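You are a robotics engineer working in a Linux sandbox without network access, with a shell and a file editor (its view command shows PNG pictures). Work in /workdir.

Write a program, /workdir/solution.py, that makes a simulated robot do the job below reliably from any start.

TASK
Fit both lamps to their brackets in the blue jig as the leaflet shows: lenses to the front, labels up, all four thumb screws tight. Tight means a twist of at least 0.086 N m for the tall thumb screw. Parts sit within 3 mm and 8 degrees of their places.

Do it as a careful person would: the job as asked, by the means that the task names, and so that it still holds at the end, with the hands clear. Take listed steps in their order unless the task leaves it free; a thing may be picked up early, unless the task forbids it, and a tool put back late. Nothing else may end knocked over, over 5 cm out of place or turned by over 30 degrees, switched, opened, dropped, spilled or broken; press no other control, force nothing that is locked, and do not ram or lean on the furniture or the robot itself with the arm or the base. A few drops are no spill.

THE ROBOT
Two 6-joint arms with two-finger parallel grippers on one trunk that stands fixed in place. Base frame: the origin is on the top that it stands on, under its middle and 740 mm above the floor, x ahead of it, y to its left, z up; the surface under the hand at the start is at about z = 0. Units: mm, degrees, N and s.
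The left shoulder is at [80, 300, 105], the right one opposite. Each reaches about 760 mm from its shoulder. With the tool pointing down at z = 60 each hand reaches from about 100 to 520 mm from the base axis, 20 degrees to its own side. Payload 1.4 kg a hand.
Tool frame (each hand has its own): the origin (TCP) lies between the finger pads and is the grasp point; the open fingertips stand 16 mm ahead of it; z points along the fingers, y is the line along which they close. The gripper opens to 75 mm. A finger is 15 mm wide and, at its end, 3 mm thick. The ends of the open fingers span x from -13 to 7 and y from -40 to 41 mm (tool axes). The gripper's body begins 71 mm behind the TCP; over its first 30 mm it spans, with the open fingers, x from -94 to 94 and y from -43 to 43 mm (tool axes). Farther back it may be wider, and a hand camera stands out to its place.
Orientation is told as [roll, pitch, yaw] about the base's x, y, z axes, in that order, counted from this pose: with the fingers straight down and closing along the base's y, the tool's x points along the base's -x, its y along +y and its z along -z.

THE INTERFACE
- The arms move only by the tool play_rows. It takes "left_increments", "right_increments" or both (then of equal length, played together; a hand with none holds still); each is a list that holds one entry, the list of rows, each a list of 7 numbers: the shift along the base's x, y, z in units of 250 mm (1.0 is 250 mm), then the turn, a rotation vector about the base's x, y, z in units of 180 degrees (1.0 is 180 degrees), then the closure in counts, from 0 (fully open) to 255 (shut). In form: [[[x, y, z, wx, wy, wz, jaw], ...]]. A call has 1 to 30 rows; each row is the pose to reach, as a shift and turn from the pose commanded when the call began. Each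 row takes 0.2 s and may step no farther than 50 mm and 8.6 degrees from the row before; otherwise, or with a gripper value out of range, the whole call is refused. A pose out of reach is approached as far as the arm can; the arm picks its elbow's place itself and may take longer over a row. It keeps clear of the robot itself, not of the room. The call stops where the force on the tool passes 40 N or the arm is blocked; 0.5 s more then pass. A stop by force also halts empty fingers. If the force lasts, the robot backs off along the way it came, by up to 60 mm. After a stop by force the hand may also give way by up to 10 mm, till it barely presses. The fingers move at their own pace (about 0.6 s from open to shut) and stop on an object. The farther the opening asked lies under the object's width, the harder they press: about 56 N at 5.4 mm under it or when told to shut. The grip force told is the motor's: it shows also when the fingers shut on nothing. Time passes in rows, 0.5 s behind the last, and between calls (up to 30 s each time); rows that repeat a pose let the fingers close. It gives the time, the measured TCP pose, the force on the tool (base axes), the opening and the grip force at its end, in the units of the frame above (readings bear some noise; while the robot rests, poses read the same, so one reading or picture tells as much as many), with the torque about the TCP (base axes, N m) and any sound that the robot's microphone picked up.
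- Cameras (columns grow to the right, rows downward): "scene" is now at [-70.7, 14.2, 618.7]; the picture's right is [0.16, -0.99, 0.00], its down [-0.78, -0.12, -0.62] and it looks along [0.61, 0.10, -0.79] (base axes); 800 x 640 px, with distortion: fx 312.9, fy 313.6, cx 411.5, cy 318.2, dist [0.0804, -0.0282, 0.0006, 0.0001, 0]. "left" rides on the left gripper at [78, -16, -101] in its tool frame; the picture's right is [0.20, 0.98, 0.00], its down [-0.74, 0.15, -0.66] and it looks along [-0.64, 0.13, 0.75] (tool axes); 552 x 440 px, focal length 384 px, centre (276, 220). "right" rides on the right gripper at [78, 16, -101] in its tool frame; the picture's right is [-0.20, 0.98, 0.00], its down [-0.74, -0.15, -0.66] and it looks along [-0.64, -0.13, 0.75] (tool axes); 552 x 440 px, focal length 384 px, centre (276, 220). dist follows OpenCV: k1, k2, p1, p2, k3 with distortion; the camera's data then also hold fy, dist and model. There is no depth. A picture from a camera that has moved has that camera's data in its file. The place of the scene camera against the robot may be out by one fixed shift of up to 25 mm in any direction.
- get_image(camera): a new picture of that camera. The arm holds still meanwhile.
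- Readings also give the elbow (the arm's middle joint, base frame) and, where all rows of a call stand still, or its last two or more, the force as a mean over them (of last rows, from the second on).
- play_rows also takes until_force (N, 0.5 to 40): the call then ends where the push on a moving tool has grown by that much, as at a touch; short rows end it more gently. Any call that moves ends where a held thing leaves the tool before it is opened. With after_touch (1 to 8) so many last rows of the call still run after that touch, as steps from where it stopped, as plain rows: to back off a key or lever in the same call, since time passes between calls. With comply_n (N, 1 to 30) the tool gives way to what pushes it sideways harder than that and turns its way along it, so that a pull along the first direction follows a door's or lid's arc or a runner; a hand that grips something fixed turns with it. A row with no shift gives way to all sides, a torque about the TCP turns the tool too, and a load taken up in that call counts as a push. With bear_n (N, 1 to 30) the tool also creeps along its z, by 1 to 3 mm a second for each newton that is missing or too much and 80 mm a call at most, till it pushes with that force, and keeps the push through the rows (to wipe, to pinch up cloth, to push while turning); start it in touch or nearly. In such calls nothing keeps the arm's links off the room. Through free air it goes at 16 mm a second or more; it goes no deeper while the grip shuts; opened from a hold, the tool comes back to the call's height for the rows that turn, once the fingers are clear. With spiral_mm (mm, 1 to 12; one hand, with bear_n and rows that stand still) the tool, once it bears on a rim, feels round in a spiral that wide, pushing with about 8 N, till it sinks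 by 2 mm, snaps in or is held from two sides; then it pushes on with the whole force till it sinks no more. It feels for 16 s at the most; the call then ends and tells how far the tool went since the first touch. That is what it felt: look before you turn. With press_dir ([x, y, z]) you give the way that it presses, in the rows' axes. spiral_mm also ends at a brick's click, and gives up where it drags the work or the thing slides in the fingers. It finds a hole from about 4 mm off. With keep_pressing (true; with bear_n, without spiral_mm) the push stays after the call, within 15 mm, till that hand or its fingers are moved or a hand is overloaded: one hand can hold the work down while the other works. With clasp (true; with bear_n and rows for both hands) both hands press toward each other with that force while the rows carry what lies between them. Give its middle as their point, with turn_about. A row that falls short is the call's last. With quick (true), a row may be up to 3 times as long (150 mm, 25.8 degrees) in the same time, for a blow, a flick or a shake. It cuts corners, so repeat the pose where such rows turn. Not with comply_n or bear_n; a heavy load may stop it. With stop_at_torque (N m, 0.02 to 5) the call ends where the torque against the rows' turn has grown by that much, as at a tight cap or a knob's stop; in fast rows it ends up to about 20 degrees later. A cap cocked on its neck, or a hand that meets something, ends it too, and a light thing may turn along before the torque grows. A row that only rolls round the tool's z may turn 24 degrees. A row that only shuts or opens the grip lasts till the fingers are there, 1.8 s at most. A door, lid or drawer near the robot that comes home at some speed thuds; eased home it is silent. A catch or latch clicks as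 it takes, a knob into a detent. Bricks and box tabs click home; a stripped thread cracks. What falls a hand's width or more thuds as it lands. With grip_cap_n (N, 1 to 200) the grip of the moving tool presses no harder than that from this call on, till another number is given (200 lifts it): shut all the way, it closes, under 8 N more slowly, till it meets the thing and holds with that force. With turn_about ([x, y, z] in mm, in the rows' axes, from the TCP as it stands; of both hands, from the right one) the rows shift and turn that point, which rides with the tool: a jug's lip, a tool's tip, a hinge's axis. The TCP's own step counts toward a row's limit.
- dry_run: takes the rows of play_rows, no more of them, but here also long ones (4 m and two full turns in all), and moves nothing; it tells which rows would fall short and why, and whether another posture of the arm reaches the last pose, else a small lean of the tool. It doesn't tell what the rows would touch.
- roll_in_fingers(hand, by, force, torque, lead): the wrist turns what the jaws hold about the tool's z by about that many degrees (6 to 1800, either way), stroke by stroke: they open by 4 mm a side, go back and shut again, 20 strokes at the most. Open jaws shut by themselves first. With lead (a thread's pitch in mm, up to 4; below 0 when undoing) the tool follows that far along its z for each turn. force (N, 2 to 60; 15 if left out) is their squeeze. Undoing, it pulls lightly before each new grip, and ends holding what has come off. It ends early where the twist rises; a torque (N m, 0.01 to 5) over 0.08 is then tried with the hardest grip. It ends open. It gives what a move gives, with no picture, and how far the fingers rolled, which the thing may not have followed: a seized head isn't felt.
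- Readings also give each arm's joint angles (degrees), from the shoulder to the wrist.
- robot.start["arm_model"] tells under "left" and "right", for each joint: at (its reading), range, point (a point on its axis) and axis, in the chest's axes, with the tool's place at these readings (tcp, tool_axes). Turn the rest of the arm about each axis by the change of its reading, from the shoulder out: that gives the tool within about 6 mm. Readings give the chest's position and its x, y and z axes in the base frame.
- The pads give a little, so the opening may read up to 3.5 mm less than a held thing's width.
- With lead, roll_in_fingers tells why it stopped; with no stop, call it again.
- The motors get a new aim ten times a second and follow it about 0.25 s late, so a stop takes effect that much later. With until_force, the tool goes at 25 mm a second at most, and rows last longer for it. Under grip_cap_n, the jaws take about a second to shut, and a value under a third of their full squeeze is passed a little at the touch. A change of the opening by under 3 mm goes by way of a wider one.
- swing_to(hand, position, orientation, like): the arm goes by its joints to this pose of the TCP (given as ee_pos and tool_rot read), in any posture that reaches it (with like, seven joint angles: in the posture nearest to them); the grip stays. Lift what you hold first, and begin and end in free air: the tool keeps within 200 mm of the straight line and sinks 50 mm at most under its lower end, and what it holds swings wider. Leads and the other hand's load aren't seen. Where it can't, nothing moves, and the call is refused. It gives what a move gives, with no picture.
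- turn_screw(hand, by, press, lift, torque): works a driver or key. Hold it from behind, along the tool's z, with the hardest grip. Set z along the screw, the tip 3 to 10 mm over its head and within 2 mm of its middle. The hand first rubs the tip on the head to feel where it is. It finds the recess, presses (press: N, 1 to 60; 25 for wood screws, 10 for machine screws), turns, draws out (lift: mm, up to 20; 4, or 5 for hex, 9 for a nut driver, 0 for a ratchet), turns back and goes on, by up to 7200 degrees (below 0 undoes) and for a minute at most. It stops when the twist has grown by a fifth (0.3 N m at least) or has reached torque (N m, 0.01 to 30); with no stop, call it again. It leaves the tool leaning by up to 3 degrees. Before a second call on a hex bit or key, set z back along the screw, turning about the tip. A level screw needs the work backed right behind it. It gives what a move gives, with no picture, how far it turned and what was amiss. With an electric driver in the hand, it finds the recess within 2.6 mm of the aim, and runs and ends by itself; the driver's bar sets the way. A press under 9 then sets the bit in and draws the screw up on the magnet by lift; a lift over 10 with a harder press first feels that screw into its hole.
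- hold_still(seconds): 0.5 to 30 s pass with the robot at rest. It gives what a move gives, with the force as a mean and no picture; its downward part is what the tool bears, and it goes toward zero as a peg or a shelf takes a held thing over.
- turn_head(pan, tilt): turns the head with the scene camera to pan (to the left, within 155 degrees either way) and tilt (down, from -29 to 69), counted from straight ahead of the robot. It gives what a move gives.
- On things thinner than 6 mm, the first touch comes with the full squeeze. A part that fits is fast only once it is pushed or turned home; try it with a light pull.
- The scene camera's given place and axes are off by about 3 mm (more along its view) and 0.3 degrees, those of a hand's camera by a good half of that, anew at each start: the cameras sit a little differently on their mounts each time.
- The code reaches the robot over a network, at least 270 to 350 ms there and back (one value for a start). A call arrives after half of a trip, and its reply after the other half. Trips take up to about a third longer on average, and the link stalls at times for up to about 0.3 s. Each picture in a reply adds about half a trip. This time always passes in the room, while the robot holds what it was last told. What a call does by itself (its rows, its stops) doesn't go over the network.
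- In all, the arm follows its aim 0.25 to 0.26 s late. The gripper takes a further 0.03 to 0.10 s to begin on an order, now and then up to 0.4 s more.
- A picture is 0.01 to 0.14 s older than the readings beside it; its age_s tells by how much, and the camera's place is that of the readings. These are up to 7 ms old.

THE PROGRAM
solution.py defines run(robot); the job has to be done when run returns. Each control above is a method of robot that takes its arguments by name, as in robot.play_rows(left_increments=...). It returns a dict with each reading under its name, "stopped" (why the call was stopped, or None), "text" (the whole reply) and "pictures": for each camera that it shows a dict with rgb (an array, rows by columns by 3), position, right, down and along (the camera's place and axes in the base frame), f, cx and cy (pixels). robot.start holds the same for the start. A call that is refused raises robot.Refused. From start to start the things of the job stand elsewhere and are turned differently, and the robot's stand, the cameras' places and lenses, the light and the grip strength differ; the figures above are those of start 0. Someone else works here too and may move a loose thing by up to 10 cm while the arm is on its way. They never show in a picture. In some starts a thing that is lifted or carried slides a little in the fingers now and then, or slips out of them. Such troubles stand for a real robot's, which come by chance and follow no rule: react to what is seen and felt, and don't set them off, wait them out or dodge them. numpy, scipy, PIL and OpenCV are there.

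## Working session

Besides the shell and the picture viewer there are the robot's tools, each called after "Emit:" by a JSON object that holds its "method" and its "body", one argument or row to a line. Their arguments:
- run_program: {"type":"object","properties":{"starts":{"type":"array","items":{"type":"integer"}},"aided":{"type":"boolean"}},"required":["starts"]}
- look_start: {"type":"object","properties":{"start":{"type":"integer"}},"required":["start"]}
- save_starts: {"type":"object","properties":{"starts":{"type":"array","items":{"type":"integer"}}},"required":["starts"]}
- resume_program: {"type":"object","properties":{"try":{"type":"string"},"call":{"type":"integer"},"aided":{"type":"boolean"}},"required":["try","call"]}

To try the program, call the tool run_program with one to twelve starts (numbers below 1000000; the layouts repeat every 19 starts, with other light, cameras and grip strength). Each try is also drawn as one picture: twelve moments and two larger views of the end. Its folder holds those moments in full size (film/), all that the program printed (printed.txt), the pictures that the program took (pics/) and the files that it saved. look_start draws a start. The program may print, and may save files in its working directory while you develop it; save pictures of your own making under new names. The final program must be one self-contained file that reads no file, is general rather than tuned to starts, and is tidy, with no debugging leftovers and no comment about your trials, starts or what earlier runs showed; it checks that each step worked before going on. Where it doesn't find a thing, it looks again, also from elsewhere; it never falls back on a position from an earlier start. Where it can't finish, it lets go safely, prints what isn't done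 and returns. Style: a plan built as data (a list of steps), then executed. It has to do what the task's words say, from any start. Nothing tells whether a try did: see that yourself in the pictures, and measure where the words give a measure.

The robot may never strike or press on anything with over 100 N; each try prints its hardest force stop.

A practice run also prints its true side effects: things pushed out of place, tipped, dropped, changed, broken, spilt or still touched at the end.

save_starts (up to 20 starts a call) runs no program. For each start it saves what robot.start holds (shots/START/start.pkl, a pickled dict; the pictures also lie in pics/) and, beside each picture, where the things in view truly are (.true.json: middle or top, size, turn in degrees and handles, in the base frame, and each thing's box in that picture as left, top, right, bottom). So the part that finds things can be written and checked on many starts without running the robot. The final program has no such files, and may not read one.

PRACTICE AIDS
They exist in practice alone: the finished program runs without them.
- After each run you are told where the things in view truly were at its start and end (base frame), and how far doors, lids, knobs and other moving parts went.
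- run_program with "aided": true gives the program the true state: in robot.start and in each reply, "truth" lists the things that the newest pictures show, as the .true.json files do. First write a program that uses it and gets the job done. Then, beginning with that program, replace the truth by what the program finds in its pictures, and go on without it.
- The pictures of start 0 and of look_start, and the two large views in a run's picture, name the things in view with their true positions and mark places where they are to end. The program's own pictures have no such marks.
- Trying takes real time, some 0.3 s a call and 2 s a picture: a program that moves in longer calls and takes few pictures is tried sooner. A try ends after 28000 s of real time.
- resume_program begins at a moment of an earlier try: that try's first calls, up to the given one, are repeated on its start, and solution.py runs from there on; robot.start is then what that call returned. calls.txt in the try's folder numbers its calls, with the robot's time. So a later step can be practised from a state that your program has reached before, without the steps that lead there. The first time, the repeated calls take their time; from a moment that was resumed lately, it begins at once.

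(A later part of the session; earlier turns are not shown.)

```bash
cd /workdir; cat src/a_geom.py src/b_vision.py
```

```text
"""Fit two lamps to their brackets in the blue jig and tighten the four thumb screws.

Units are mm, degrees and N. A pose is a 4 x 4 matrix. The hands' readings are off by degrees, so every grasp
and every placing is aimed by fitting solid models of the parts to the hand cameras' pictures.
"""
from collections import Counter, namedtuple
from contextlib import suppress
from itertools import product

import cv2
import numpy as np
from scipy.optimize import least_squares
from scipy.spatial import ConvexHull
from scipy.spatial.transform import Rotation

# ---------------------------------------------------------------- poses

X, Y, Z = np.eye(3)
inv = np.linalg.inv
norm = np.linalg.norm
DOWN = np.diag([-1.0, 1.0, -1.0, 1.0])
SIDE = {"left": 1, "right": -1}


def unit(v):
    return v / np.maximum(norm(v, axis=-1, keepdims=True), 1e-12)


def shift(*v):
    pose = np.eye(4)
    pose[:3, 3] = np.ravel(v)
    return pose


def turn(axis, degrees=1.0):
    pose = np.eye(4)
    pose[:3, :3] = cv2.Rodrigues(np.radians(np.asarray(axis, float) * degrees))[0]
    return pose


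def turn_of(pose):
    """The rotation vector of a pose, in degrees."""
    return Rotation.from_matrix(pose[:3, :3]).as_rotvec(degrees=True)


def apply(pose, points):
    return np.asarray(points, float) @ pose[:3, :3].T + pose[:3, 3]


def nudged(pose, step):
    """The pose shifted by step[:3] and turned about its own origin by step[3:], in the outer axes."""
    out = turn(step[3:]) @ pose
    out[:3, 3] = pose[:3, 3] + step[:3]
    return out


def gap(pose, origin):
    """The step that nudges origin into pose."""
    return np.r_[pose[:3, 3] - origin[:3, 3], turn_of(pose @ inv(origin))]


def frame(position, x, y, z):
    u, _, vt = np.linalg.svd(np.column_stack([x, y, z]))
    pose = shift(position)
    pose[:3, :3] = u @ vt
    return pose


def tool_pose(position, angles):
    """A pose from a position and the robot's roll, pitch and yaw."""
    return shift(position) @ turn(Z, angles[2]) @ turn(Y, angles[1]) @ turn(X, angles[0]) @ DOWN


def turn_in_place(pose, axis, degrees):
    return nudged(pose, np.r_[0, 0, 0, axis * degrees])


def backed(pose, distance):
    return pose @ shift(-distance * Z)


def heading(pose):
    return np.degrees(np.arctan2(pose[1, 0], pose[0, 0]))


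def distance_to_rod(points, a, b):
    along = np.clip((points - a) @ (b - a) / ((b - a) @ (b - a)), 0, 1)
    return norm(points - a - along[:, None] * (b - a), axis=1).min()


def clearance(points, boxes):
    """Each point's distance from the nearest of some boxes, given as (way into its frame, low corner, high corner)."""
    beyond = np.array([np.abs(apply(into, points) - (low + high) / 2) - (high - low) / 2 for into, low, high in boxes])
    return (norm(np.maximum(beyond, 0), axis=2) + np.minimum(beyond.max(2), 0)).min(0)


def lean(pose):
    return np.degrees(np.arccos(np.clip(pose[2, 2], -1, 1)))


# ---------------------------------------------------------------- fitting solid models to pictures

def box(x0, x1, y0, y1, z0, z1):
    return np.array([[x, y, z] for x in (x0, x1) for y in (y0, y1) for z in (z0, z1)], float)


def flat(outline, axis, at):
    return np.insert(np.array(outline, float), axis, at, 1)


def prism(outline, axis, low, high):
    return np.vstack([flat(outline, axis, low), flat(outline, axis, high)])


def circle(radius, corners=24):
    angle = np.arange(corners) * 2 * np.pi / corners
    return radius * np.column_stack([np.cos(angle), np.sin(angle)])


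def oblong(a, b):
    return np.array([[a, b], [-a, b], [-a, -b], [a, -b]], float)


def rounded(a, b, radius):
    arc = circle(radius, 16)
    return np.vstack([np.roll(arc, -4 * k, 0)[:5] + corner for k, corner in enumerate(oblong(a - radius, b - radius))])


def dotted(solid, spacing):
    """Points about spacing apart all over the faces of a box."""
    low, high = solid.min(0), solid.max(0)
    axes = [np.linspace(a, b, int((b - a) / spacing) + 2) for a, b in zip(low, high)]
    points = np.stack(np.meshgrid(*axes), -1).reshape(-1, 3)
    return points[((points == low) | (points == high)).any(1)]


def both_sides(*solids):
    return [solid * [1, side, 1] for side in (1, -1) for solid in solids]


class Shape:
    """Convex solids of one tone ("blue" or "dark"), and bright marks given as (outline, normal)."""

    def __init__(self, tone, solids, marks=()):
        self.tone, self.solids, self.marks, self.planes = tone, solids, marks, []
        self.corners = np.vstack(solids + [outline for outline, _ in marks])
        self.middle = (self.corners.min(0) + self.corners.max(0)) / 2
        edges, first = [], 0
        for solid in solids:
            hull = ConvexHull(solid)
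            normals = hull.equations[:, :3]
            self.planes.append(np.unique(hull.equations.round(5), axis=0))
            for i, (triangle, neighbours) in enumerate(zip(hull.simplices, hull.neighbors)):
                for k, j in enumerate(neighbours):
                    if j > i and normals[i] @ normals[j] < 0.9999:
                        edges.append(np.r_[np.delete(triangle, k) + first, 0, normals[i], normals[j]])
            first += len(solid)
        for outline, normal in marks:
            for i in range(len(outline)):
                inward = unit(outline.mean(0) - (outline[i] + outline[i - 1]) / 2)
                edges.append(np.r_[first + i, first + (i - 1) % len(outline), 1, normal, inward])
            first += len(outline)
        edges = np.array(edges)
        self.ends, self.is_mark = edges[:, :2].astype(int), edges[:, 2] > 0
        self.face_a, self.face_b = edges[:, 3:6], edges[:, 6:]

    def hides(self, eye, points):
        """Which points lie behind one of the solids, seen from the eye."""
        ways, hidden = unit(eye - points), np.zeros(len(points), bool)
        for planes in self.planes:
            rate = ways @ planes[:, :3].T
            cut = -(points @ planes[:, :3].T + planes[:, 3] + 0.05) / np.where(np.abs(rate) < 1e-9, 1e-9, rate)
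            enter = np.maximum(np.where(rate < 0, cut, -1e9).max(1), 0)
            leave = np.minimum(np.where(rate >= 0, cut, 1e9).min(1), norm(eye - points, axis=1))
            hidden |= leave - enter > 0.4
        return hidden

    def edge_points(self, eye, spacing):
        """Visible points on edges: edge numbers, places along them, and which of them lie on a solid's rim."""
        a, b = self.corners[self.ends.T]
        front_a, front_b = ((eye - a) * self.face_a).sum(1) > 0, ((eye - a) * self.face_b).sum(1) > 0
        rim = (front_a != front_b) & ~self.is_mark
        crease = front_a & ((self.face_a * self.face_b).sum(1) < 0.85) & (self.tone == "blue")
        facing = (unit(eye - a) * self.face_a).sum(1) > 0.3
        chosen = np.flatnonzero(np.where(self.is_mark, facing, rim | crease))
        counts = np.maximum(1, np.round(norm(b - a, axis=1)[chosen] / spacing)).astype(int)
        edge = np.repeat(chosen, counts)
        along = np.concatenate([(np.arange(n) + 0.5) / n for n in counts])[:, None]
        seen = self.is_mark[edge] | ~self.hides(eye, a[edge] + along * (b - a)[edge])
        return edge[seen], along[seen], rim[edge[seen]]


class View:
    """A picture as a pinhole camera would take it, with the camera's reported pose."""

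    def __init__(self, picture):
        self.rgb = picture["rgb"]
        self.pose = frame(picture["position"], picture["right"], picture["down"], picture["along"])
        self.focal = np.array([picture["f"], picture.get("fy", picture["f"])], float)
        self.centre = np.array([picture["cx"], picture["cy"]], float)
        if picture.get("dist") is not None:
            matrix = np.array([[self.focal[0], 0, self.centre[0]], [0, self.focal[1], self.centre[1]], [0, 0, 1]])
            self.rgb = cv2.undistort(self.rgb, matrix, np.array(picture["dist"], float))
        self.smooth = cv2.GaussianBlur(self.rgb.astype(np.float32), (0, 0), 0.8)
        red, green, blue = np.moveaxis(self.smooth, 2, 0)
        self.blueness = (blue - (red + green) / 2) / (red + green + blue + 30)
        self.brightness = np.log(self.smooth.mean(2) + 25)
        self.blocked = np.zeros(self.rgb.shape[:2], bool)

    def pixels(self, points):
        return points[..., :2] / np.maximum(points[..., 2:], 1.0) * self.focal + self.centre

    def rays(self, pixels):
        pixels = np.asarray(pixels, float)
        return unit(np.concatenate([(pixels - self.centre) / self.focal, np.ones(pixels.shape[:-1] + (1,))], -1))

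    def cover(self, solids, pose, grow=0):
        """The pixels covered by solids at this pose in the camera's frame."""
        mask = np.zeros(self.rgb.shape[:2], np.uint8)
        for solid in solids:
            points = apply(pose, solid)
            points = points[points[:, 2] > 10]
            if len(points) > 2:
                outline = cv2.convexHull((np.clip(self.pixels(points), -3000, 3000) * 8).astype(np.int32))
                cv2.fillConvexPoly(mask, outline, 1, shift=3)
        return (cv2.dilate(mask, np.ones((2 * grow + 1,) * 2, np.uint8)) if grow else mask) > 0


def sample(image, pixels):
    pixels = pixels.astype(np.float32)
    return cv2.remap(image, pixels[..., 0], pixels[..., 1], cv2.INTER_LINEAR, borderMode=cv2.BORDER_REPLICATE)


class Edges:
    """A shape's edges as they should appear at a pose, and the picture's edges found across each of them."""

    def __init__(self, view, shape, pose, reach, others=()):
        eye = inv(pose)[:3, 3]
        edge, along, rim = shape.edge_points(eye, min(max(norm(eye), 100), 400) / 100)
        a, b = shape.corners[shape.ends[edge].T]
        points, mark = a + along * (b - a), shape.is_mark[edge]
        across = unit(np.cross(b - a, eye - points))
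        bright_side = shape.face_b[edge] + shape.face_a[edge] * ~mark[:, None]
        across *= np.sign((across * bright_side).sum(1, keepdims=True))
        pixels = view.pixels(apply(pose, points))
        tangent = unit(view.pixels(apply(pose, points + 0.01 * unit(b - a))) - pixels)
        normal = tangent[:, ::-1] * [1, -1]
        normal *= np.sign(((view.pixels(apply(pose, points + 0.01 * across)) - pixels) * normal).sum(1, keepdims=True))
        size = np.array(view.rgb.shape[1::-1])
        inside = (apply(pose, points)[:, 2] > 10) & (pixels > 3).all(1) & (pixels < size - 4).all(1)
        at, beside = (np.clip(p, 0, size - 1).round().astype(int) for p in (pixels, pixels + 2.5 * normal))
        outline = rim & ~view.cover(shape.solids, pose)[beside[:, 1], beside[:, 0]]
        use = inside & ~view.blocked[at[:, 1], at[:, 0]] & (outline | mark | (shape.tone == "blue"))
        for other, where in others:
            to_other = inv(where) @ pose
            use[use] = ~other.hides(apply(to_other, eye), apply(to_other, points[use] + across[use]))
            if other.tone == "dark" == shape.tone:
                use &= mark | ~view.cover(other.solids, where)[beside[:, 1], beside[:, 0]]
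        self.view, self.edge, self.along = view, edge[use], along[use]
        self.points, self.pixels, self.normal = points[use], pixels[use], normal[use]
        self.signed = (outline | mark)[use]
        if use.any():
            self._search(shape.tone, reach)

    def _search(self, tone, reach):
        steps = np.arange(-np.ceil(reach) - 2, np.ceil(reach) + 2.1, 0.5)
        line = self.pixels[:, None] + self.normal[:, None] * steps[:, None]
        colour, level = sample(self.view.smooth, line), sample(self.view.brightness, line)
        slope = norm(colour[:, 2:] - colour[:, :-2], axis=2)
        before, here, after = slope[:, 1:-3], slope[:, 2:-2], slope[:, 3:-1]
        peak = (here >= before) & (here > after)
        self.offsets = steps[3:-3] + 0.25 * peak * (before - after) / np.minimum(before - 2 * here + after, -1e-6)
        if tone == "blue":
            blue = sample(self.view.blueness, line)
            contrast = (blue[:, :-6] - blue[:, 6:]) / 0.12
            contrast = np.where(self.signed[:, None], contrast, here / 12 * (blue[:, 3:-3] > 0.12))
        else:
            contrast = (level[:, 6:] - level[:, :-6]) / 0.25
        self.strength = peak * np.clip(contrast, 0, 1) ** 2

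    def match(self, pose, width):
        """Each point's distance from its edge in pixels, its weight, and the distance's slopes by a nudge."""
        points = apply(pose, self.points)
        moved = ((self.view.pixels(points) - self.pixels) * self.normal).sum(1)
        errors = moved[:, None] - self.offsets
        belief = self.strength * np.exp(-0.5 * (errors / width) ** 2)
        total = belief.sum(1)
        rate = self.normal * self.view.focal / points[:, 2:]
        rate = np.column_stack([rate, -(rate * points[:, :2]).sum(1) / points[:, 2]])
        slopes = np.column_stack([rate, np.radians(np.cross(points - pose[:3, 3], rate))])
        return (belief * errors).sum(1) / (total + 1e-9), total / (total + 0.15), slopes


class Fit:
    """A shape's pose in the camera's frame, drawn from a guess onto the picture's edges.

    doubt is the guess's covariance; reach is how many pixels it may be off; others are (shape, pose) in the way.
    """

    def __init__(self, view, shape, guess, doubt, reach=8.0, others=()):
        self.pose, self.support, self.share, self.merit, self.information = guess, 0.0, 0.0, 0.0, np.zeros((6, 6))
        prior, width = inv(doubt), reach / 1.5
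        for last in [False] * int(np.ceil(np.log(width / 0.8) / np.log(1.5)) + 1) + [True]:
            edges = Edges(view, shape, self.pose, 2.5 * width + 1, others)
            if len(edges.points) < 10:
                return
            for _ in range(5):
                errors, weights, slopes = edges.match(self.pose, width)
                trust = weights / (4 * width ** 2)
                self.information = slopes.T @ (slopes * trust[:, None])
                pull = slopes.T @ (errors * trust) + prior @ gap(self.pose, guess)
                self.pose = nudged(self.pose, -np.linalg.solve(self.information + prior, pull))
            if last:
                self.support = weights[edges.signed].sum() / 0.87
                self.share = self.support / max(edges.signed.sum(), 1)
                self.merit = (weights * np.exp(-0.5 * (errors / 0.6) ** 2) - 0.4)[edges.signed].sum()
            width = max(width / 1.5, 0.8)


def spread(mm, degrees, axes=np.eye(4)):
    """The covariance of a pose from its likely shifts and turns along the given axes."""
    both = np.kron(np.eye(2), axes[:3, :3])
    return both @ np.diag(np.r_[np.ones(3) * mm, np.ones(3) * degrees] ** 2) @ both.T


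def slide(view, shape, pose, likeness, reach):
    """Swing a pose about the camera till the shape covers what looks most like it."""
    mask = view.cover(shape.solids, pose)[::2, ::2]
    if not mask.any():
        return pose
    r = int(reach) // 2
    score = cv2.copyMakeBorder((likeness * ~view.blocked)[::2, ::2].astype(np.float32), r, r, r, r, cv2.BORDER_CONSTANT)
    score = cv2.matchTemplate(score, mask.astype(np.float32), cv2.TM_CCORR)
    move = (np.array(np.unravel_index(score.argmax(), score.shape))[::-1] - r) * 2
    middle = np.argwhere(mask).mean(0)[::-1] * 2
    return turn(np.degrees(np.cross(view.rays(middle), view.rays(middle + move)))) @ pose
```

```bash
cd /workdir; cat src/c_parts.py src/g_survey.py
```

```text
# ---------------------------------------------------------------- the parts

NEST_TOP, NEST_PITCH, AXIS_HEIGHT = 62.0, 135.7, 46.0
EAR_FACE, EAR_THICKNESS = 38.0, 1.5
LAMP_WIDTH, LAMP_DEPTH, LAMP_HALF_HEIGHT = 71.0, 50.0, 33.3
HEAD_RADIUS, HEAD_LENGTH, SHANK_LENGTH = 10.1, 9.0, 8.0
HOLDER_TOP = 16.0


def nest_solids():
    """Origin: the middle of the bracket's pocket, with x away from the lens."""
    walls = ([(-27.9, 0), (-27.9, 21.6), (-24.2, 21.6), (-21.2, 14.3), (-21.2, 0)],
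             [(-21.2, 0), (-21.2, 12.3), (-19.5, 12.3), (-14.8, 5.2), (-14.8, 0)],
             [(27.3, 0), (27.3, 15.9), (16.3, 14.6), (15.2, 10.2), (15.2, 0)])
    stop = prism([(44.8, 0), (44.8, 8.2), (41.3, 8.2), (38.5, 4.1), (38.5, 0)], 0, -11.9, 11.9)
    post = prism([(27.3, 0), (33.6, 0), (33.6, 29), (27.3, 24.9)], 1, 14, 21.9)
    plate = box(-27.9, 33.6, -44.8, 44.8, -9, 0)
    return [plate] + [prism(wall, 1, -21.9, 21.9) for wall in walls] + both_sides(stop, post)


def bracket_shape():
    """Origin: the middle of its underside, with y along the screws."""
    widths = [(14.5, 0), (14.5, 17.6), (10, 26), (7.6, 34.3), (7.6, AXIS_HEIGHT)]
    ear = [[(a, z), (-a, z), (-b, top), (b, top)] for (a, z), (b, top) in zip(widths, widths[1:])]
    ear = [prism(o, 1, EAR_FACE - EAR_THICKNESS, EAR_FACE) for o in ear + [circle(10.4) + [0, AXIS_HEIGHT]]]
    return Shape("dark", [box(-14.5, 14.5, -EAR_FACE, EAR_FACE, 0, EAR_THICKNESS)] + both_sides(*ear))


def lamp_shape():
    """Origin: midway between its threads, with x away from the lens and the label toward z."""
    sections = (-20.4, 33.4, 33.3, 11.7), (7, 33.4, 33.3, 11.7), (18.5, 32, 30.5, 11.7), (25.8, 27.7, 26.3, 8.4)
    body = np.vstack([flat(rounded(a, b, radius), 0, x) for x, a, b, radius in sections])
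    boss = prism(np.vstack([circle(9, 12), circle(3.4, 6) + [0, 20.9]]), 1, -35, 35)
    lens = flat(rounded(25.7, 27.7, 4.3), 0, -20.4), -X
    label = flat(oblong(4.7, 13.1) - [0.35, 0], 2, LAMP_HALF_HEIGHT), Z
    threads = [(flat(circle(4, 12), 1, side * 35), side * Y) for side in (1, -1)]
    return Shape("dark", [body, boss], [lens, label] + threads)


def finger_solids(opening):
    sections = (16, -5.1, 5.5, 0, 2.7), (4.7, -15.2, 6.1, -0.15, 4.3), (-10.4, -28.6, 5.7, 0.55, 7.1), \
        (-57, -65.2, 7.4, 2.6, 24.5)
    rings = [box(a, b, inner + opening / 2, outer + opening / 2, z, z)[::2] for z, a, b, inner, outer in sections]
    return both_sides(*[np.vstack(pair) for pair in zip(rings, rings[1:])])


def finger_points(opening):
    solids = finger_solids(opening)
    return np.vstack([solid[:4] + (solid[4:] - solid[:4]) * f for solid in solids for f in (0, 0.33, 0.67)])


def palm_solids(opening):
    return both_sides(box(-70, 12, opening / 2, opening / 2 + 30, -75, -56)) + [box(-90, 14, -50, 50, -90, -62)]


NEST = Shape("blue", nest_solids())
JIG = Shape("blue", nest_solids() + [solid + NEST_PITCH * X for solid in nest_solids()])
BRACKET, LAMP = bracket_shape(), lamp_shape()
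# A screw's origin is the middle of its head; its shank points along -z.
SCREW = Shape("dark", [prism(circle(HEAD_RADIUS), 2, -HEAD_LENGTH / 2, HEAD_LENGTH / 2),
                       prism(circle(2.5, 8), 2, -HEAD_LENGTH / 2 - SHANK_LENGTH, -HEAD_LENGTH / 2)])
FINGER_POINTS = finger_points(75)
WEIGHTS = {BRACKET: 0.5, LAMP: 1.3, SCREW: 0.1}
OPENINGS = {BRACKET: 24.0, LAMP: 75.0, SCREW: 38.0}  # with which the fingers come around each part
WIDTHS = {BRACKET: (-1.0, 4.0), LAMP: (63.0, 73.5), SCREW: (16.0, 24.0)}  # between which they hold it


def stance(height, roll=0.0, on_side=0.0):
    return shift(height * Z) @ turn(Y, roll) @ turn(X, on_side)


# The ways in which a part can rest on the table, the upright one first.
STANCES = {
    BRACKET: [stance(0), stance(14.5, 90)],
    LAMP: [stance(LAMP_HALF_HEIGHT, roll) for roll in (0, 73, 107, 180)]
    + [stance(20.4, -90), stance(37, 19, 90), stance(37, 19, -90), stance(LAMP_HALF_HEIGHT, 12)],
    SCREW: [stance(SHANK_LENGTH + HEAD_LENGTH / 2), stance(10.2, 43), stance(HEAD_RADIUS, 90), stance(HEAD_LENGTH / 2, 180)],
}
# By how many degrees a part may be tilted when it is set down in each of these stances.
SLACKS = {BRACKET: (16, 8), LAMP: (0, 8, 8, 0, 0, 0, 0, 0), SCREW: (0, 12, 12, 0)}
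# The turns that leave a part looking the same.
TWINS = {BRACKET: [np.eye(4), turn(Z, 180)], LAMP: [np.eye(4)], SCREW: [turn(Z, spin) for spin in range(0, 360, 15)]}


# ---------------------------------------------------------------- surveying the table and calibrating the arms

def on_table(points):
    return (points[:, 0] > 70) & (points[:, 0] < 640) & (np.abs(points[:, 1]) < 580)


def find_jig(cell, view):
    found = search(view, JIG, blueness(view), headed(stance(NEST_TOP), range(-30, 31, 6)), on_table)
    if not found or found[0][0] < 0.6:
        raise Trouble("the jig is not in sight")
    cell.jig = found[0][1]


def find_backdrop(cell, view):
    """For each strip of the table, the x at which the leaflet or the wall begins."""
    xs = np.arange(cell.jig[0, 3] + 190, 800, 3.0)
    grid = np.stack(np.meshgrid(xs, LANES, [0.0]), -1)[:, :, 0]
    pale = sample(paleness(view), view.pixels(apply(inv(view.pose), grid))) > 0.5
    edge = np.where(pale.any(1), xs[pale.argmax(1)], xs[-1])
    cell.backdrop = np.minimum(np.minimum(np.r_[edge[1:], edge[-1]], np.r_[edge[0], edge[:-1]]), edge)


def put_on_its_level(view, screw):
    """Raise a screw onto the white holder if that shows around its head."""
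    head = on_level(view, view.pixels(apply(inv(view.pose), screw.pose[:3, 3])), HOLDER_TOP + HEAD_LENGTH / 2)
    ring = view.pixels(apply(inv(view.pose), flat(circle(15) + head[:2], 2, HOLDER_TOP)))
    screw.in_holder = lean(screw.pose) < 10 and sample(paleness(view), ring[None]).mean() > 0.25
    if screw.in_holder:
        screw.pose = shift(head)


def candidates(cell, view, shape, poses, where):
    """Where a loose part may be in a picture, turned as in one of the poses: (score, pose), the best first."""
    def free(points):
        return on_table(points) & (cell.before_backdrop(points) > -25) & where(points)

    likeness, blocked = darkness(view), view.blocked
    for thing in cell.things:
        if thing.fitted:
            view.blocked = view.blocked | view.cover(thing.shape.solids, inv(view.pose) @ thing.pose, 2)
    found = search(view, shape, likeness, poses, free)
    view.blocked = blocked
    return found


def spot_things(cell, view):
    """The loose parts that a picture shows and that are not known yet."""
    found = []
    for shape, stances in STANCES.items():
        for k, resting in enumerate(stances[:1] if shape is SCREW else stances):
            poses = headed(resting, {SCREW: [0], BRACKET: range(0, 360 if k else 180, 15), LAMP: range(0, 360, 20)}[shape])
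            found += [(score - 0.15 * (shape is SCREW) - 0.07 * (k > 0), shape, pose)
                      for score, pose in apart(candidates(cell, view, shape, poses, on_table), 25, 0.5)]
    things, taken = [], np.zeros_like(view.blocked)
    for thing in cell.things:
        taken |= view.cover(thing.shape.solids, inv(view.pose) @ thing.pose, 3)
    for _, shape, pose in sorted(found, key=lambda entry: -entry[0]):
        mask = view.cover(shape.solids, inv(view.pose) @ pose)
        if (mask & taken).sum() < 0.3 * mask.sum():
            thing = Thing(shape, pose)
            if shape is SCREW:
                put_on_its_level(view, thing)
            thing.doubtful = not thing.in_holder if shape is SCREW else lean(pose) > 5
            things.append(thing)
            taken |= mask
    return things


def survey(cell):
    """Look over the table with the head and list the loose parts anew."""
    for arm in cell.arms.values():
        cell.park(arm)
    view = cell.head_view()
    find_backdrop(cell, view)
    cell.things = [thing for thing in cell.things if thing.on_jig]
    cell.things += spot_things(cell, view)
    cell.sockets += [screw.pose[:2, 3] for screw in cell.loose(SCREW) if screw.in_holder
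                     and all(norm(screw.pose[:2, 3] - socket) > 10 for socket in cell.sockets)]


def around(cell, thing, radius):
    """A test for the places near a thing that are not those of another one."""
    place, others = thing.middle[:2], [other.middle[:2] for other in cell.things if other is not thing and not other.fitted]

    def where(points):
        distance = norm(points[:, :2] - place, axis=1)
        return np.all([distance < radius] + [norm(points[:, :2] - other, axis=1) > np.minimum(distance, 25)
                                             for other in others], axis=0)
    return where


def fit_resting(cell, view, thing, shape, pose, mm):
    """Fit a part that rests on the table, near a pose."""
    tilt = 1.2 * mm if shape is LAMP and lean(pose) > 4 else 0.3 if shape is SCREW else 0.5
    height = 1.3 * mm if shape is SCREW else 1.5
    return cell.sight(view, shape, pose, [mm, mm, height], [tilt, tilt, 1.5 * mm], but=thing)


def see_resting(cell, view, thing, mm):
    """Refine the pose of a thing that rests on the table; tells whether it is there."""
    fit = fit_resting(cell, view, thing, thing.shape, thing.pose, mm)
    there = fit.share > (0.6 if thing.examined else 0.7) and fit.support > (14 if thing.shape is SCREW else 40)
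    if there:
        thing.pose = fit.place
    return there


def seek(cell, view, thing):
    """Find a thing in a hand's picture, although it may have been moved; tells whether it rests as expected."""
    expected = thing.pose
    poses = headed(expected, [0] if thing.examined or thing.shape is SCREW else range(-45, 46, 15))
    found = apart(candidates(cell, view, thing.shape, poses, around(cell, thing, 40 if thing.examined else 150)), 25, 0.3)
    for _, thing.pose in sorted(found, key=lambda entry: norm((entry[1] - expected)[:2, 3])):
        if see_resting(cell, view, thing, 5):
            return True
    thing.pose = expected
    return False


def shank_merit(view, pose):
    """What speaks for or against a screw's pose in which its bright shank would show against the head."""
    if unit(view.pose[:3, 3] - pose[:3, 3]) @ pose[:3, 2] > -0.4:
        return 0.0
    shank = view.pixels(apply(inv(view.pose) @ pose, np.outer([-7, -8, -9, -10], Z)))
    return 12 * (0.65 - sample(darkness(view), shank[None]).mean())


def recognise(cell, views, thing):
    """The shape and the pose that best explain two pictures of a thing's place; None if nothing is there."""
    where, seen = around(cell, thing, 110), []
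    for (shape, stances), (number, view) in product(STANCES.items(), enumerate(views)):
        for resting in stances:
            upright_screw = shape is SCREW and abs(resting[2, 2]) > 0.99
            poses = headed(resting, [0] if upright_screw else range(0, 360, 20))
            seen += [(score, number, Thing(shape, pose)) for score, pose in candidates(cell, view, shape, poses, where)]
    if not seen:
        return None
    place = max(seen, key=lambda entry: entry[0] - 0.002 * norm(entry[2].middle - thing.middle))[2].middle
    guesses = {}
    for score, number, guess in sorted(seen, key=lambda entry: entry[0]):
        if norm((guess.middle - place)[:2]) < (20 if guess.shape is SCREW else 45):
            guesses.setdefault((guess.shape, guess.pose[:3, :3].round(3).tobytes()), {})[number] = score, guess
    ranked = sorted(guesses.values(), key=lambda pair: -sum(score for score, _ in pair.values()))
    best = 5.0, None
    for shape in STANCES:
        for pair in [pair for pair in ranked if max(pair.values(), key=lambda entry: entry[0])[1].shape is shape][:12]:
            pose, merit = pair[min(pair)][1].pose, 0.0
            for view in views:
                fit = fit_resting(cell, view, thing, shape, pose, 6)
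                pose, merit = fit.place, merit + fit.merit + (shank_merit(view, fit.place) if shape is SCREW else 0)
            best = max(best, (merit, (shape, pose)), key=lambda entry: entry[0])
    return best[1]


def facing(arm, place, pitch, yaw=0.0):
    """The attitude of a hand that points from its arm's base toward a place."""
    return tool_pose(0 * X, (0, pitch, yaw + np.degrees(np.arctan2(*(place[:2] - arm.base)[::-1]))))


def examine(cell, thing):
    """Look at a thing closely from two sides, to learn what it is and how it rests; forget it if it is not there."""
    if thing.on_jig:
        raise Trouble("the part has shifted on the jig")
    arm = min(cell.arms.values(), key=lambda arm: abs(norm(thing.middle[:2] - arm.base) - 330))
    cell.park(cell.other(arm))
    arm.open_to(75)
    pitch, distance = (-30, 175) if thing.shape is SCREW else (-10, 205)
    views = [cell.look_at(arm, thing.middle, facing(arm, thing.middle, pitch, yaw), distance) for yaw in (-40, 40)]
    found = recognise(cell, views, thing)
    if found is None:
        cell.things.remove(thing)
        return
    shape, pose = found
    thing.doubtful = shape is SCREW and (thing.shape is not SCREW or norm(pose[:3, 3] - thing.middle) > 40)
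    thing.shape, thing.pose, thing.in_holder, thing.examined = shape, pose, False, True
    if shape is SCREW:
        put_on_its_level(views[-1], thing)


def search_table(cell, shape):
    """Look for a missing part: from other points of view, and among the things taken for something else."""
    def views():
        for arm in cell.arms.values():
            cell.park(arm)
        for pan in (5, 45, -35):
            yield cell.head_view(pan)
        for arm in cell.arms.values():
            for x, y in ((430, 330), (430, 90), (270, 60), (160, 60), (250, 420)):
                place = np.array([x, y * arm.side, 0.0])
                yield cell.look_at(arm, place, facing(arm, place, 5), 320)
            cell.park(arm)

    for view in views():
        cell.things += spot_things(cell, view)
        for thing in list(cell.things):
            if not (cell.loose(shape) or thing.fitted or thing.examined or thing.in_holder):
                examine(cell, thing)
        if cell.loose(shape):
            return
    raise Trouble("no such part is in sight")


def get_ready(cell):
    """Find the jig, clear the head's view and find how the hand cameras sit."""
    find_jig(cell, cell.head_view())
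    for arm in cell.arms.values():
        arm.sync()
        arm.move(shift(-70, 0, 90) @ turn_in_place(arm.pose, Y, -15), pace=25)
        cell.park(arm)
        if arm.find_mount() < 0.6:
            raise Trouble(f"the {arm.hand} camera does not show its fingers well")
    survey(cell)


def from_side(arm, roll, dip):
    """The tool's attitude for work on a screw of its own side: dipped below its axis and rolled about it."""
    toward = -arm.side * Y
    return frame(np.zeros(3), -Z, np.cross(toward, -Z), toward) @ turn(Z, arm.side * roll) @ turn(Y, dip)


def calibrate(cell):
    """Look at the jig from several postures, and find from that each joint's offset and the jig's true place."""
    rough, sightings = cell.jig, []

    def unpack(values):
        return {"left": values[:6], "right": values[6:12]}, nudged(rough, np.r_[values[12:15], 0, 0, values[15]])

    def errors(values):
        offsets, jig = unpack(values)
        terms = [values / np.r_[[1.3] * 12, 20, 20, 1, 5]]
        for arm, joints, seen, weights in sightings:
            terms.append(weights @ gap(seen, inv(arm.told.pose(joints + offsets[arm.hand]) @ arm.mount) @ jig))
        return np.concatenate(terms)

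    values = np.zeros(16)
    for arm in cell.arms.values():
        stands = [(0, tool_pose(0 * X, (0, -20, -35 * arm.side)), 250), (1, tool_pose(0 * X, (0, -25, 0)), 215),
                  (1, from_side(arm, 40, 55), 215), (0, from_side(arm, -10, 52), 215),
                  (0, tool_pose(0 * X, (0, -5, 10 * arm.side)), 195)]
        for number, attitude, distance in stands:
            view = cell.look_at(arm, cell.nest(number)[:3, 3] + 8 * Z, attitude, distance)
            guess = slide(view, JIG, inv(view.pose) @ cell.jig, blueness(view) - 0.4, 100)
            guesses = [shift(guess[:3, 3] * scale) @ guess for scale in (0, 0.05, -0.05)]
            fit = max((Fit(view, JIG, guess, spread(10, 3), 16) for guess in guesses), key=lambda f: f.support)
            if fit.share > 0.7:
                doubt = inv(fit.information + inv(spread(10, 3))) + spread(1.0, 0.25)
                sightings.append((arm, arm.joints, fit.pose, np.linalg.cholesky(inv(doubt)).T))
                values = least_squares(errors, values, loss="soft_l1", f_scale=2.0).x
                offsets, cell.jig = unpack(values)
                for each in cell.arms.values():
                    each.correct(offsets[each.hand])
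        cell.park(arm)
        if sum(sighting[0] is arm for sighting in sightings) < 3:
            raise Trouble(f"the {arm.hand} camera did not find the jig")
    view = cell.head_view()
    guess = slide(view, JIG, inv(view.pose) @ cell.jig, blueness(view) - 0.4, 24)
    guess = shift(guess[:3, 3]) @ shift(-(inv(view.pose) @ cell.jig)[:3, 3]) @ inv(view.pose) @ cell.jig
    cell.head_shift += cell.jig[:3, 3] - (view.pose @ Fit(view, JIG, guess, spread(12, 0.3), 4).pose)[:3, 3]
    survey(cell)
```

```bash
cd /workdir; cat src/d_arm.py src/e_find.py
```

```text
# ---------------------------------------------------------------- the arms

JOINTS = [0, 1, 3, 4, 5, 6]
FRICTION = np.array([0.37, 1.25, 1.0, 1.0, 1.0, 0.7])  # degrees by which a moving joint trails its command
SHAKES = np.array([(1,) + signs for signs in product((1, -1), repeat=5)]) * [0.55, 1.25, 1.1, 1.0, 0.9, 0.7]
SAG = np.array([0.0, 0.25, 0.15, 0.03, 0.07, 0.0])
COMPLIANCE = np.array([0.72, 0.72, 0.72, 5.7, 5.7, 5.7]) / 1000  # degrees by which a joint gives way per N mm
CAMERA = np.array([77.7, -15.9, -100.9])  # the left camera's place in its tool frame; the right one mirrors it
PER_DEGREE = np.array([1, 1, 1, 2.5, 2.5, 2.5])  # weighs a degree against a millimetre
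LEANING = np.array([1, 1, 1, 0.4, 0.4, 0.4])  # the same where the place matters more than the turn


class Trouble(Exception):
    """A step went wrong in a way that a fresh attempt may mend."""


class OutOfReach(Trouble):
    """No posture of the arm serves."""


class Chain:
    """The kinematics of one arm."""

    def __init__(self, start, hand):
        model, chest = start["arm_model"][hand], np.array(start["chest position"])
        self.at = np.array(model["at"])[JOINTS]
        self.low, self.high = np.array(model["range"])[JOINTS].T
        self.points, self.axes = np.array(model["point"])[JOINTS] + chest, unit(np.array(model["axis"])[JOINTS])
        self.tool = frame(model["tcp"] + chest, *model["tool_axes"])

    def unfold(self, joints):
        """The tool's pose, and each joint's point and axis."""
        pose, points, axes = np.eye(4), [], []
        for point, axis, angle in zip(self.points, self.axes, joints - self.at):
            points.append(apply(pose, point))
            axes.append(pose[:3, :3] @ axis)
            link = turn(axis, angle)
            link[:3, 3] = point - link[:3, :3] @ point
            pose = pose @ link
        return pose @ self.tool, np.array(points), np.array(axes)

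    def pose(self, joints):
        return self.unfold(joints)[0]

    def solve(self, goal, joints, margin=0.0, weights=PER_DEGREE):
        """The joints that come nearest to a pose, and by how much they miss it."""
        low, high = self.low + margin, self.high - margin
        joints = np.clip(joints, low, high)
        for _ in range(50):
            pose, points, axes = self.unfold(joints)
            miss = gap(goal, pose) * weights
            slopes = np.column_stack([np.radians(np.cross(axes, pose[:3, 3] - points)), axes]) * weights
            step = np.linalg.solve(slopes @ slopes.T + 0.02 * np.eye(6), slopes @ miss)
            slopes[((joints <= low) & (step < 0)) | ((joints >= high) & (step > 0))] = 0
            step = np.linalg.solve(slopes @ slopes.T + 0.02 * np.eye(6), slopes @ miss)
            if np.abs(step).max() < 0.005:
                break
            joints = np.clip(joints + step * min(1, 15 / np.abs(step).max()), low, high)
        return joints, norm(miss)


class Arm:
    """One arm with its hand and camera. The told chain is the robot's own; the other has the joints' offsets in it."""

    def __init__(self, robot, hand, both):
        self.robot, self.hand, self.side, self.both = robot, hand, SIDE[hand], both
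        self.told, self.chain = Chain(robot.start, hand), Chain(robot.start, hand)
        self.bias, self.width, self.load, self.nests, self.barred = -SAG, 75.0, None, {}, []
        self.base = self.chain.points[0, :2]
        self.heed(robot.start)
        self.aim = self.read_pose
        self.match_camera(View(robot.start["pictures"][hand]))
        self.mount = self.told_mount
        self.hull = np.vstack([dotted(box(-94, 14, -48, 48, -101, -66), 25), dotted(box(14, 60, -15, 15, -115, -85), 25),
                               apply(self.mount, dotted(box(-16, 16, -16, 16, -24, 2), 20))])

    def heed(self, reply):
        self.reply, self.opening = reply, reply[f"{self.hand}_opening"]
        self.read_pose = tool_pose(reply[f"{self.hand}_ee_pos"], reply[f"{self.hand}_tool_rot"])
        self.joints = self.told.solve(self.read_pose, np.array(reply[f"{self.hand}_joint angles"])[JOINTS])[0]

    @property
    def pose(self):
        return self.chain.pose(self.joints)

    def correct(self, offsets):
        """Allow for joints that truly stand by so much beyond their readings."""
        told, chain = self.told, self.chain
        chain.at, chain.low, chain.high = told.at - offsets, told.low - offsets.clip(max=0), told.high - offsets.clip(min=0)

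    def posture(self, goal, exact=True):
        """The joints for a pose. Where it is out of reach: None if exact, else joints that lean the hand."""
        toward = goal[:3, 3] - self.chain.points[0]
        base = np.degrees(np.arctan2(toward[1], toward[0])) * self.chain.axes[0, 2]
        joints, miss = self.chain.solve(goal, np.array([base, 25, 80, 60, 90, 0]), 5)
        if not exact:
            return self.chain.solve(goal, joints, 5, LEANING)[0]
        return joints if miss < 0.5 and self.elbow_room(joints) > 0 else None

    def elbow_room(self, joints):
        """How far the arm keeps from the places where it would meet the robot itself."""
        tool, pivots, _ = self.chain.unfold(joints)
        points, foot = apply(tool, np.vstack([self.hull, FINGER_POINTS])), pivots[0] * [1, 1, 0]
        column, far_foot = (-40 * X, -40 * X + 600 * Z), foot * [1, -1, 0]
        rods = ((foot, foot + 95 * Z, 72), (pivots[1], pivots[2], 44), (*column, 80), (far_foot, far_foot + 200 * Z, 100))
        rooms = [distance_to_rod(points, a, b) - radius for a, b, radius in rods]
        rooms += [2 * np.abs(joints - barred).max() - 16 for barred in self.barred]
        return min(rooms + [distance_to_rod(pivots[3:], *column) - 112])

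    def sync(self):
        """Make the robot's commanded pose known, by swinging to where the hand already is."""
        place, angles, joints = (list(self.reply[f"{self.hand}_{name}"]) for name in ("ee_pos", "tool_rot", "joint angles"))
        self.heed(self.robot.swing_to(hand=self.hand, position=place, orientation=angles, like=joints))
        self.aim = tool_pose(place, angles)

    def next_rows(self, goals):
        """Take from a list of (pose, opening) what one call can play, in rows short enough."""
        rows, last = [], self.aim
        while goals and len(rows) < 30 and norm(gap(last, self.aim)[3:]) < 150:
            step = gap(goals[0][0], last)
            parts = int(max(norm(step[:3]) / 48, norm(step[3:]) / 8.2)) + 1
            last = nudged(last, step / parts)
            rows.append((last, (goals[0] if parts > 1 else goals.pop(0))[1]))
        return rows

    def play(self, path, widths=None):
        """Command joint angles and openings."""
        poses = [self.told.pose(np.clip(joints, self.told.low + 0.5, self.told.high - 0.5)) for joints in path]
        goals = list(zip(poses, widths or [self.width] * len(path)))
        while goals:
            rows = self.next_rows(goals)
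            increments = [[*gap(pose, self.aim) / np.repeat([250, 180], 3), 255 * (1 - width / 75)] for pose, width in rows]
            reply = self.robot.play_rows(**{f"{self.hand}_increments": [np.array(increments).tolist()]})
            self.aim, self.width = rows[-1]
            for arm in self.both.values():
                arm.heed(reply)
                if reply["stopped"] or "now the measured" in reply["text"] or (arm is self and "out of reach" in reply["text"]):
                    arm.sync()
            if reply["stopped"]:
                if "left the tool" in reply["stopped"]:
                    self.load = None
                raise Trouble(f"the {self.hand} hand was {reply['stopped']}")
            if "the robot's body" in reply["text"]:
                self.barred.append(self.told.solve(rows[-1][0], self.joints)[0])
                raise Trouble(f"the {self.hand} arm would meet the robot's body")

    def braced(self, joints, push=0 * Z):
        """The command that holds these joint angles while the hand bears its load and pushes with a force."""
        pose, points, axes = self.chain.unfold(joints)
        force = push + (WEIGHTS[self.load.shape] if self.load else 0) * Z
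        return joints + self.bias + COMPLIANCE * (np.cross(axes, apply(pose, 12 * Z) - points) @ force)

    def led(self, path, start=None):
        """Commands for a path, each joint ahead of it by what its friction takes."""
        rates = np.diff([self.joints if start is None else start] + list(path), axis=0)
        leads = FRICTION * np.tanh(rates / (0.04 * np.abs(rates).max(1, keepdims=True) + 0.02))
        return [self.braced(joints) + lead for joints, lead in zip(path, leads)]

    def shake(self, joints):
        """A swing of all joints, each by about its friction, that moves the fingertips least."""
        pose, points, axes = self.chain.unfold(joints)
        return SHAKES[norm(SHAKES @ np.cross(axes, apply(pose, 10 * Z) - points), axis=1).argmin()]

    def shaken(self, joints, push=0 * Z):
        """Commands that shake the joints through their friction, so that they come to rest at these angles."""
        sizes = np.r_[np.linspace(3.0, 1.4, 8) * (-1) ** np.arange(8), 0.1]
        return list(self.braced(joints, push) + sizes[:, None] * self.shake(joints))

    def line(self, goals, pace):
        """Joint angles along straight lines through poses, at about pace mm a row."""
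        joints, path, last = self.joints, [], self.pose
        for goal in goals:
            step = gap(goal, last)
            count = int(norm(step * [1, 1, 1, 5, 5, 5]) / pace) + 1
            for k in range(count):
                joints, _ = self.chain.solve(nudged(last, step * (k + 1) / count), joints, 3, LEANING)
                path.append(joints)
            last = goal

    def move(self, *goals, pace=15.0):
        commands = self.led(self.line(goals, pace))
        self.play(commands + commands[-1:])

    def settle(self, goal, tolerance=1.0, tries=3, pace=8.0):
        """Go to a pose in free air as exactly as the joints allow."""
        path = self.line([goal], pace)
        commands = self.led(path)[:-1] + [self.braced(path[-1])]
        for _ in range(tries):
            self.play(commands + self.shaken(path[-1]))
            miss = norm(gap(goal, self.pose)[:3])
            if miss > 14:
                raise Trouble(f"the {self.hand} hand did not get to where it was sent")
            self.bias, commands = np.clip(self.bias + 0.4 * (path[-1] - self.joints), -SAG - 0.8, 0.8 - SAG), []
            if miss < tolerance:
                break

    def ease(self, *goals, pace=2.5, push=0 * Z):
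        """Go slowly through poses with the joints kept loose by a tremor, so that the hand yields to what it meets.

        At the last pose the hand builds up a push, given as a force.
        """
        path = list(self.line(goals, pace))
        path += path[-1:] * (len(path) % 2)
        shares = [0.0] * len(path) + ([0.25, 0.5, 0.75, 1.0] if push.any() else []) + [1.0] * 5
        path += path[-1:] * (len(shares) - len(path))
        sizes = np.r_[np.full(len(path) - 5, 2.6), 2.6, 2.2, 1.8, 1.4, 0] * (-1) ** np.arange(len(path))
        shake = self.shake(path[-1])
        self.play([self.braced(joints, share * push) + size * shake for joints, share, size in zip(path, shares, sizes)])

    def feel_down(self, goal, tip):
        """Lower the hand till a point of it rests on something near a pose; tells the pose at which it does."""
        for depth in (1, 5, 9, 13):
            self.ease(shift(-depth * Z) @ goal)
            height = (apply(self.pose, tip) - apply(goal, tip))[2]
            if height + depth > 2.2:
                break
        return shift(height * Z) @ goal

    @property
    def command(self):
        return self.told.solve(self.aim, self.joints)[0]

    def open_to(self, width):
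        self.play([self.command], [width])

    def match_camera(self, view):
        """Note how a picture's pose follows from the tool's: by the mount, and by a shift in the base frame."""
        self.told_mount = inv(self.read_pose) @ view.pose
        self.told_mount[:3, 3] = CAMERA * [1, self.side, 1]
        self.told_shift = (view.pose - self.read_pose @ self.told_mount)[:3, 3]

    def look(self):
        view = View(self.robot.get_image(camera=self.hand)["pictures"][self.hand])
        self.read_pose = shift(-self.told_shift) @ view.pose @ inv(self.told_mount)
        self.joints = self.told.solve(self.read_pose, self.joints)[0]
        view.pose = self.pose @ self.mount
        view.blocked = view.cover(finger_solids(self.opening) + palm_solids(self.opening), inv(self.mount), 4)
        return view

    def find_mount(self):
        """Find how the camera truly sits on the hand, from the outline of the open fingers."""
        self.heed(self.robot.hold_still(seconds=1.0))
        view = View(self.robot.get_image(camera=self.hand)["pictures"][self.hand])
        self.match_camera(view)
        view.blocked[345:] = True
        fingers = Shape("dark", finger_solids(self.opening))
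        guesses = [shift(step) @ inv(self.told_mount) for step in (0 * X, 3 * X, -3 * X, 3 * Y, -3 * Y)]
        fit = max((Fit(view, fingers, guess, spread(2.5, 0.2), 14) for guess in guesses), key=lambda f: f.support)
        self.mount = inv(fit.pose)
        return fit.share


# ---------------------------------------------------------------- finding things that stand on the table

def darkness(view):
    """From 0 to 1, how much each pixel looks like a black part rather than the mat or the jig."""
    red, green, blue = np.moveaxis(view.smooth, 2, 0)
    level = view.smooth.mean(2)
    mat = (green > 1.08 * red) & (green > 1.03 * blue) & ~view.blocked
    ground = np.percentile(level[mat] if mat.sum() > 3000 else level[~view.blocked], 65)
    return np.clip((0.6 - level / ground) / 0.22, 0, 1) * (view.blueness < 0.12)


def blueness(view):
    return np.clip((view.blueness - 0.11) / 0.1, 0, 1)


def paleness(view):
    """1 where a pixel looks like paper, the wall or the screws' holder rather than the mat."""
    red, green, _ = np.moveaxis(view.smooth, 2, 0)
    mat = (green > 1.15 * red) & ~view.blocked
    ground = np.median(red[mat]) if mat.any() else 60.0
    return ((red > 1.35 * ground) & (red > 0.88 * green)).astype(np.float32)


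def on_level(view, pixels, height):
    """Where the rays through pixels meet a level plane."""
    rays, eye = view.rays(pixels) @ view.pose[:3, :3].T, view.pose[:3, 3]
    return eye + rays * (height - eye[2]) / np.minimum(rays[..., 2:], -1e-3)


def search(view, shape, likeness, stances, where):
    """Poses at which the shape's outline matches the picture, as (score, pose), the best first.

    stances are the poses to try, less their place on the table; where tells which places may be tried.
    """
    size, middle = norm(np.ptp(shape.corners, axis=0)), shape.middle
    height, to_camera = apply(stances[0], middle)[2], inv(view.pose)
    seeds = on_level(view, np.argwhere((likeness > 0.5) & ~view.blocked)[:, ::-1], height)
    seeds = seeds[where(seeds) & (norm(seeds - view.pose[:3, 3], axis=1) < 1100)]
    cells, which = np.unique((seeds[:, :2] // (size / 3)), axis=0, return_inverse=True)
    found = []
    for members in (seeds[which.ravel() == k] for k in range(len(cells))):
        seed = members.mean(0)
        centre = apply(to_camera, seed)
        scale = view.focal[0] / centre[2]
        if len(members) < 0.004 * (size * scale) ** 2:
            continue
        zoom = 40 / (size * scale)
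        corner = view.pixels(centre) - 40 / zoom
        warp = np.column_stack([np.eye(2), -corner]) * zoom
        patch, known = (cv2.warpAffine(cv2.blur(image.astype(np.float32), (int(1 / zoom) | 1,) * 2), warp, (80, 80))
                        for image in (likeness * ~view.blocked, ~view.blocked))
        patch += 0.4 * (1 - known)
        for stance in stances:
            pose = shift(seed - apply(stance, middle)) @ stance
            stencil = outline_stencil(view, shape, to_camera @ pose, corner + 12 / zoom, zoom)
            scores = cv2.matchTemplate(patch, stencil, cv2.TM_CCORR)
            move = np.array(np.unravel_index(scores.argmax(), scores.shape))[::-1] - 12
            pose = shift(on_level(view, view.pixels(centre) + move / zoom, height) - seed) @ pose
            found.append((float(scores.max()), pose))
    return sorted((entry for entry in found if where(entry[1][None, :3, 3])[0]), key=lambda entry: -entry[0])


def outline_stencil(view, shape, pose, corner, zoom):
    """Weights that add up to 1 inside the shape's outline and to -1 in a band around it."""
    def drawn(solids):
        mask = np.zeros((112, 112), np.uint8)
        for solid in solids:
            points = np.clip((view.pixels(apply(pose, solid)) - corner) * zoom * 2 + 0.5, -999, 999)
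            cv2.fillConvexPoly(mask, cv2.convexHull((points * 8).astype(np.int32)), 1, shift=3)
        return cv2.resize(mask.astype(np.float32), (56, 56), interpolation=cv2.INTER_AREA)

    eye = inv(pose)[:3, 3]
    whole = drawn(shape.solids)
    marks = drawn([outline for outline, normal in shape.marks if (eye - outline[0]) @ normal > 0])
    band = cv2.dilate(whole, cv2.getStructuringElement(cv2.MORPH_ELLIPSE, (9, 9))) - whole + 0.3 * marks
    inside = whole - marks
    return inside / max(inside.sum(), 1) - band / max(band.sum(), 1)


def apart(found, distance, least):
    """The best of the poses that lie near one another."""
    kept = []
    for score, pose in found:
        if score >= least and all(norm(pose[:2, 3] - other[:2, 3]) > distance for _, other in kept):
            kept.append((score, pose))
    return kept


def headed(pose, headings):
    return [turn_in_place(pose, Z, angle) for angle in headings]
```

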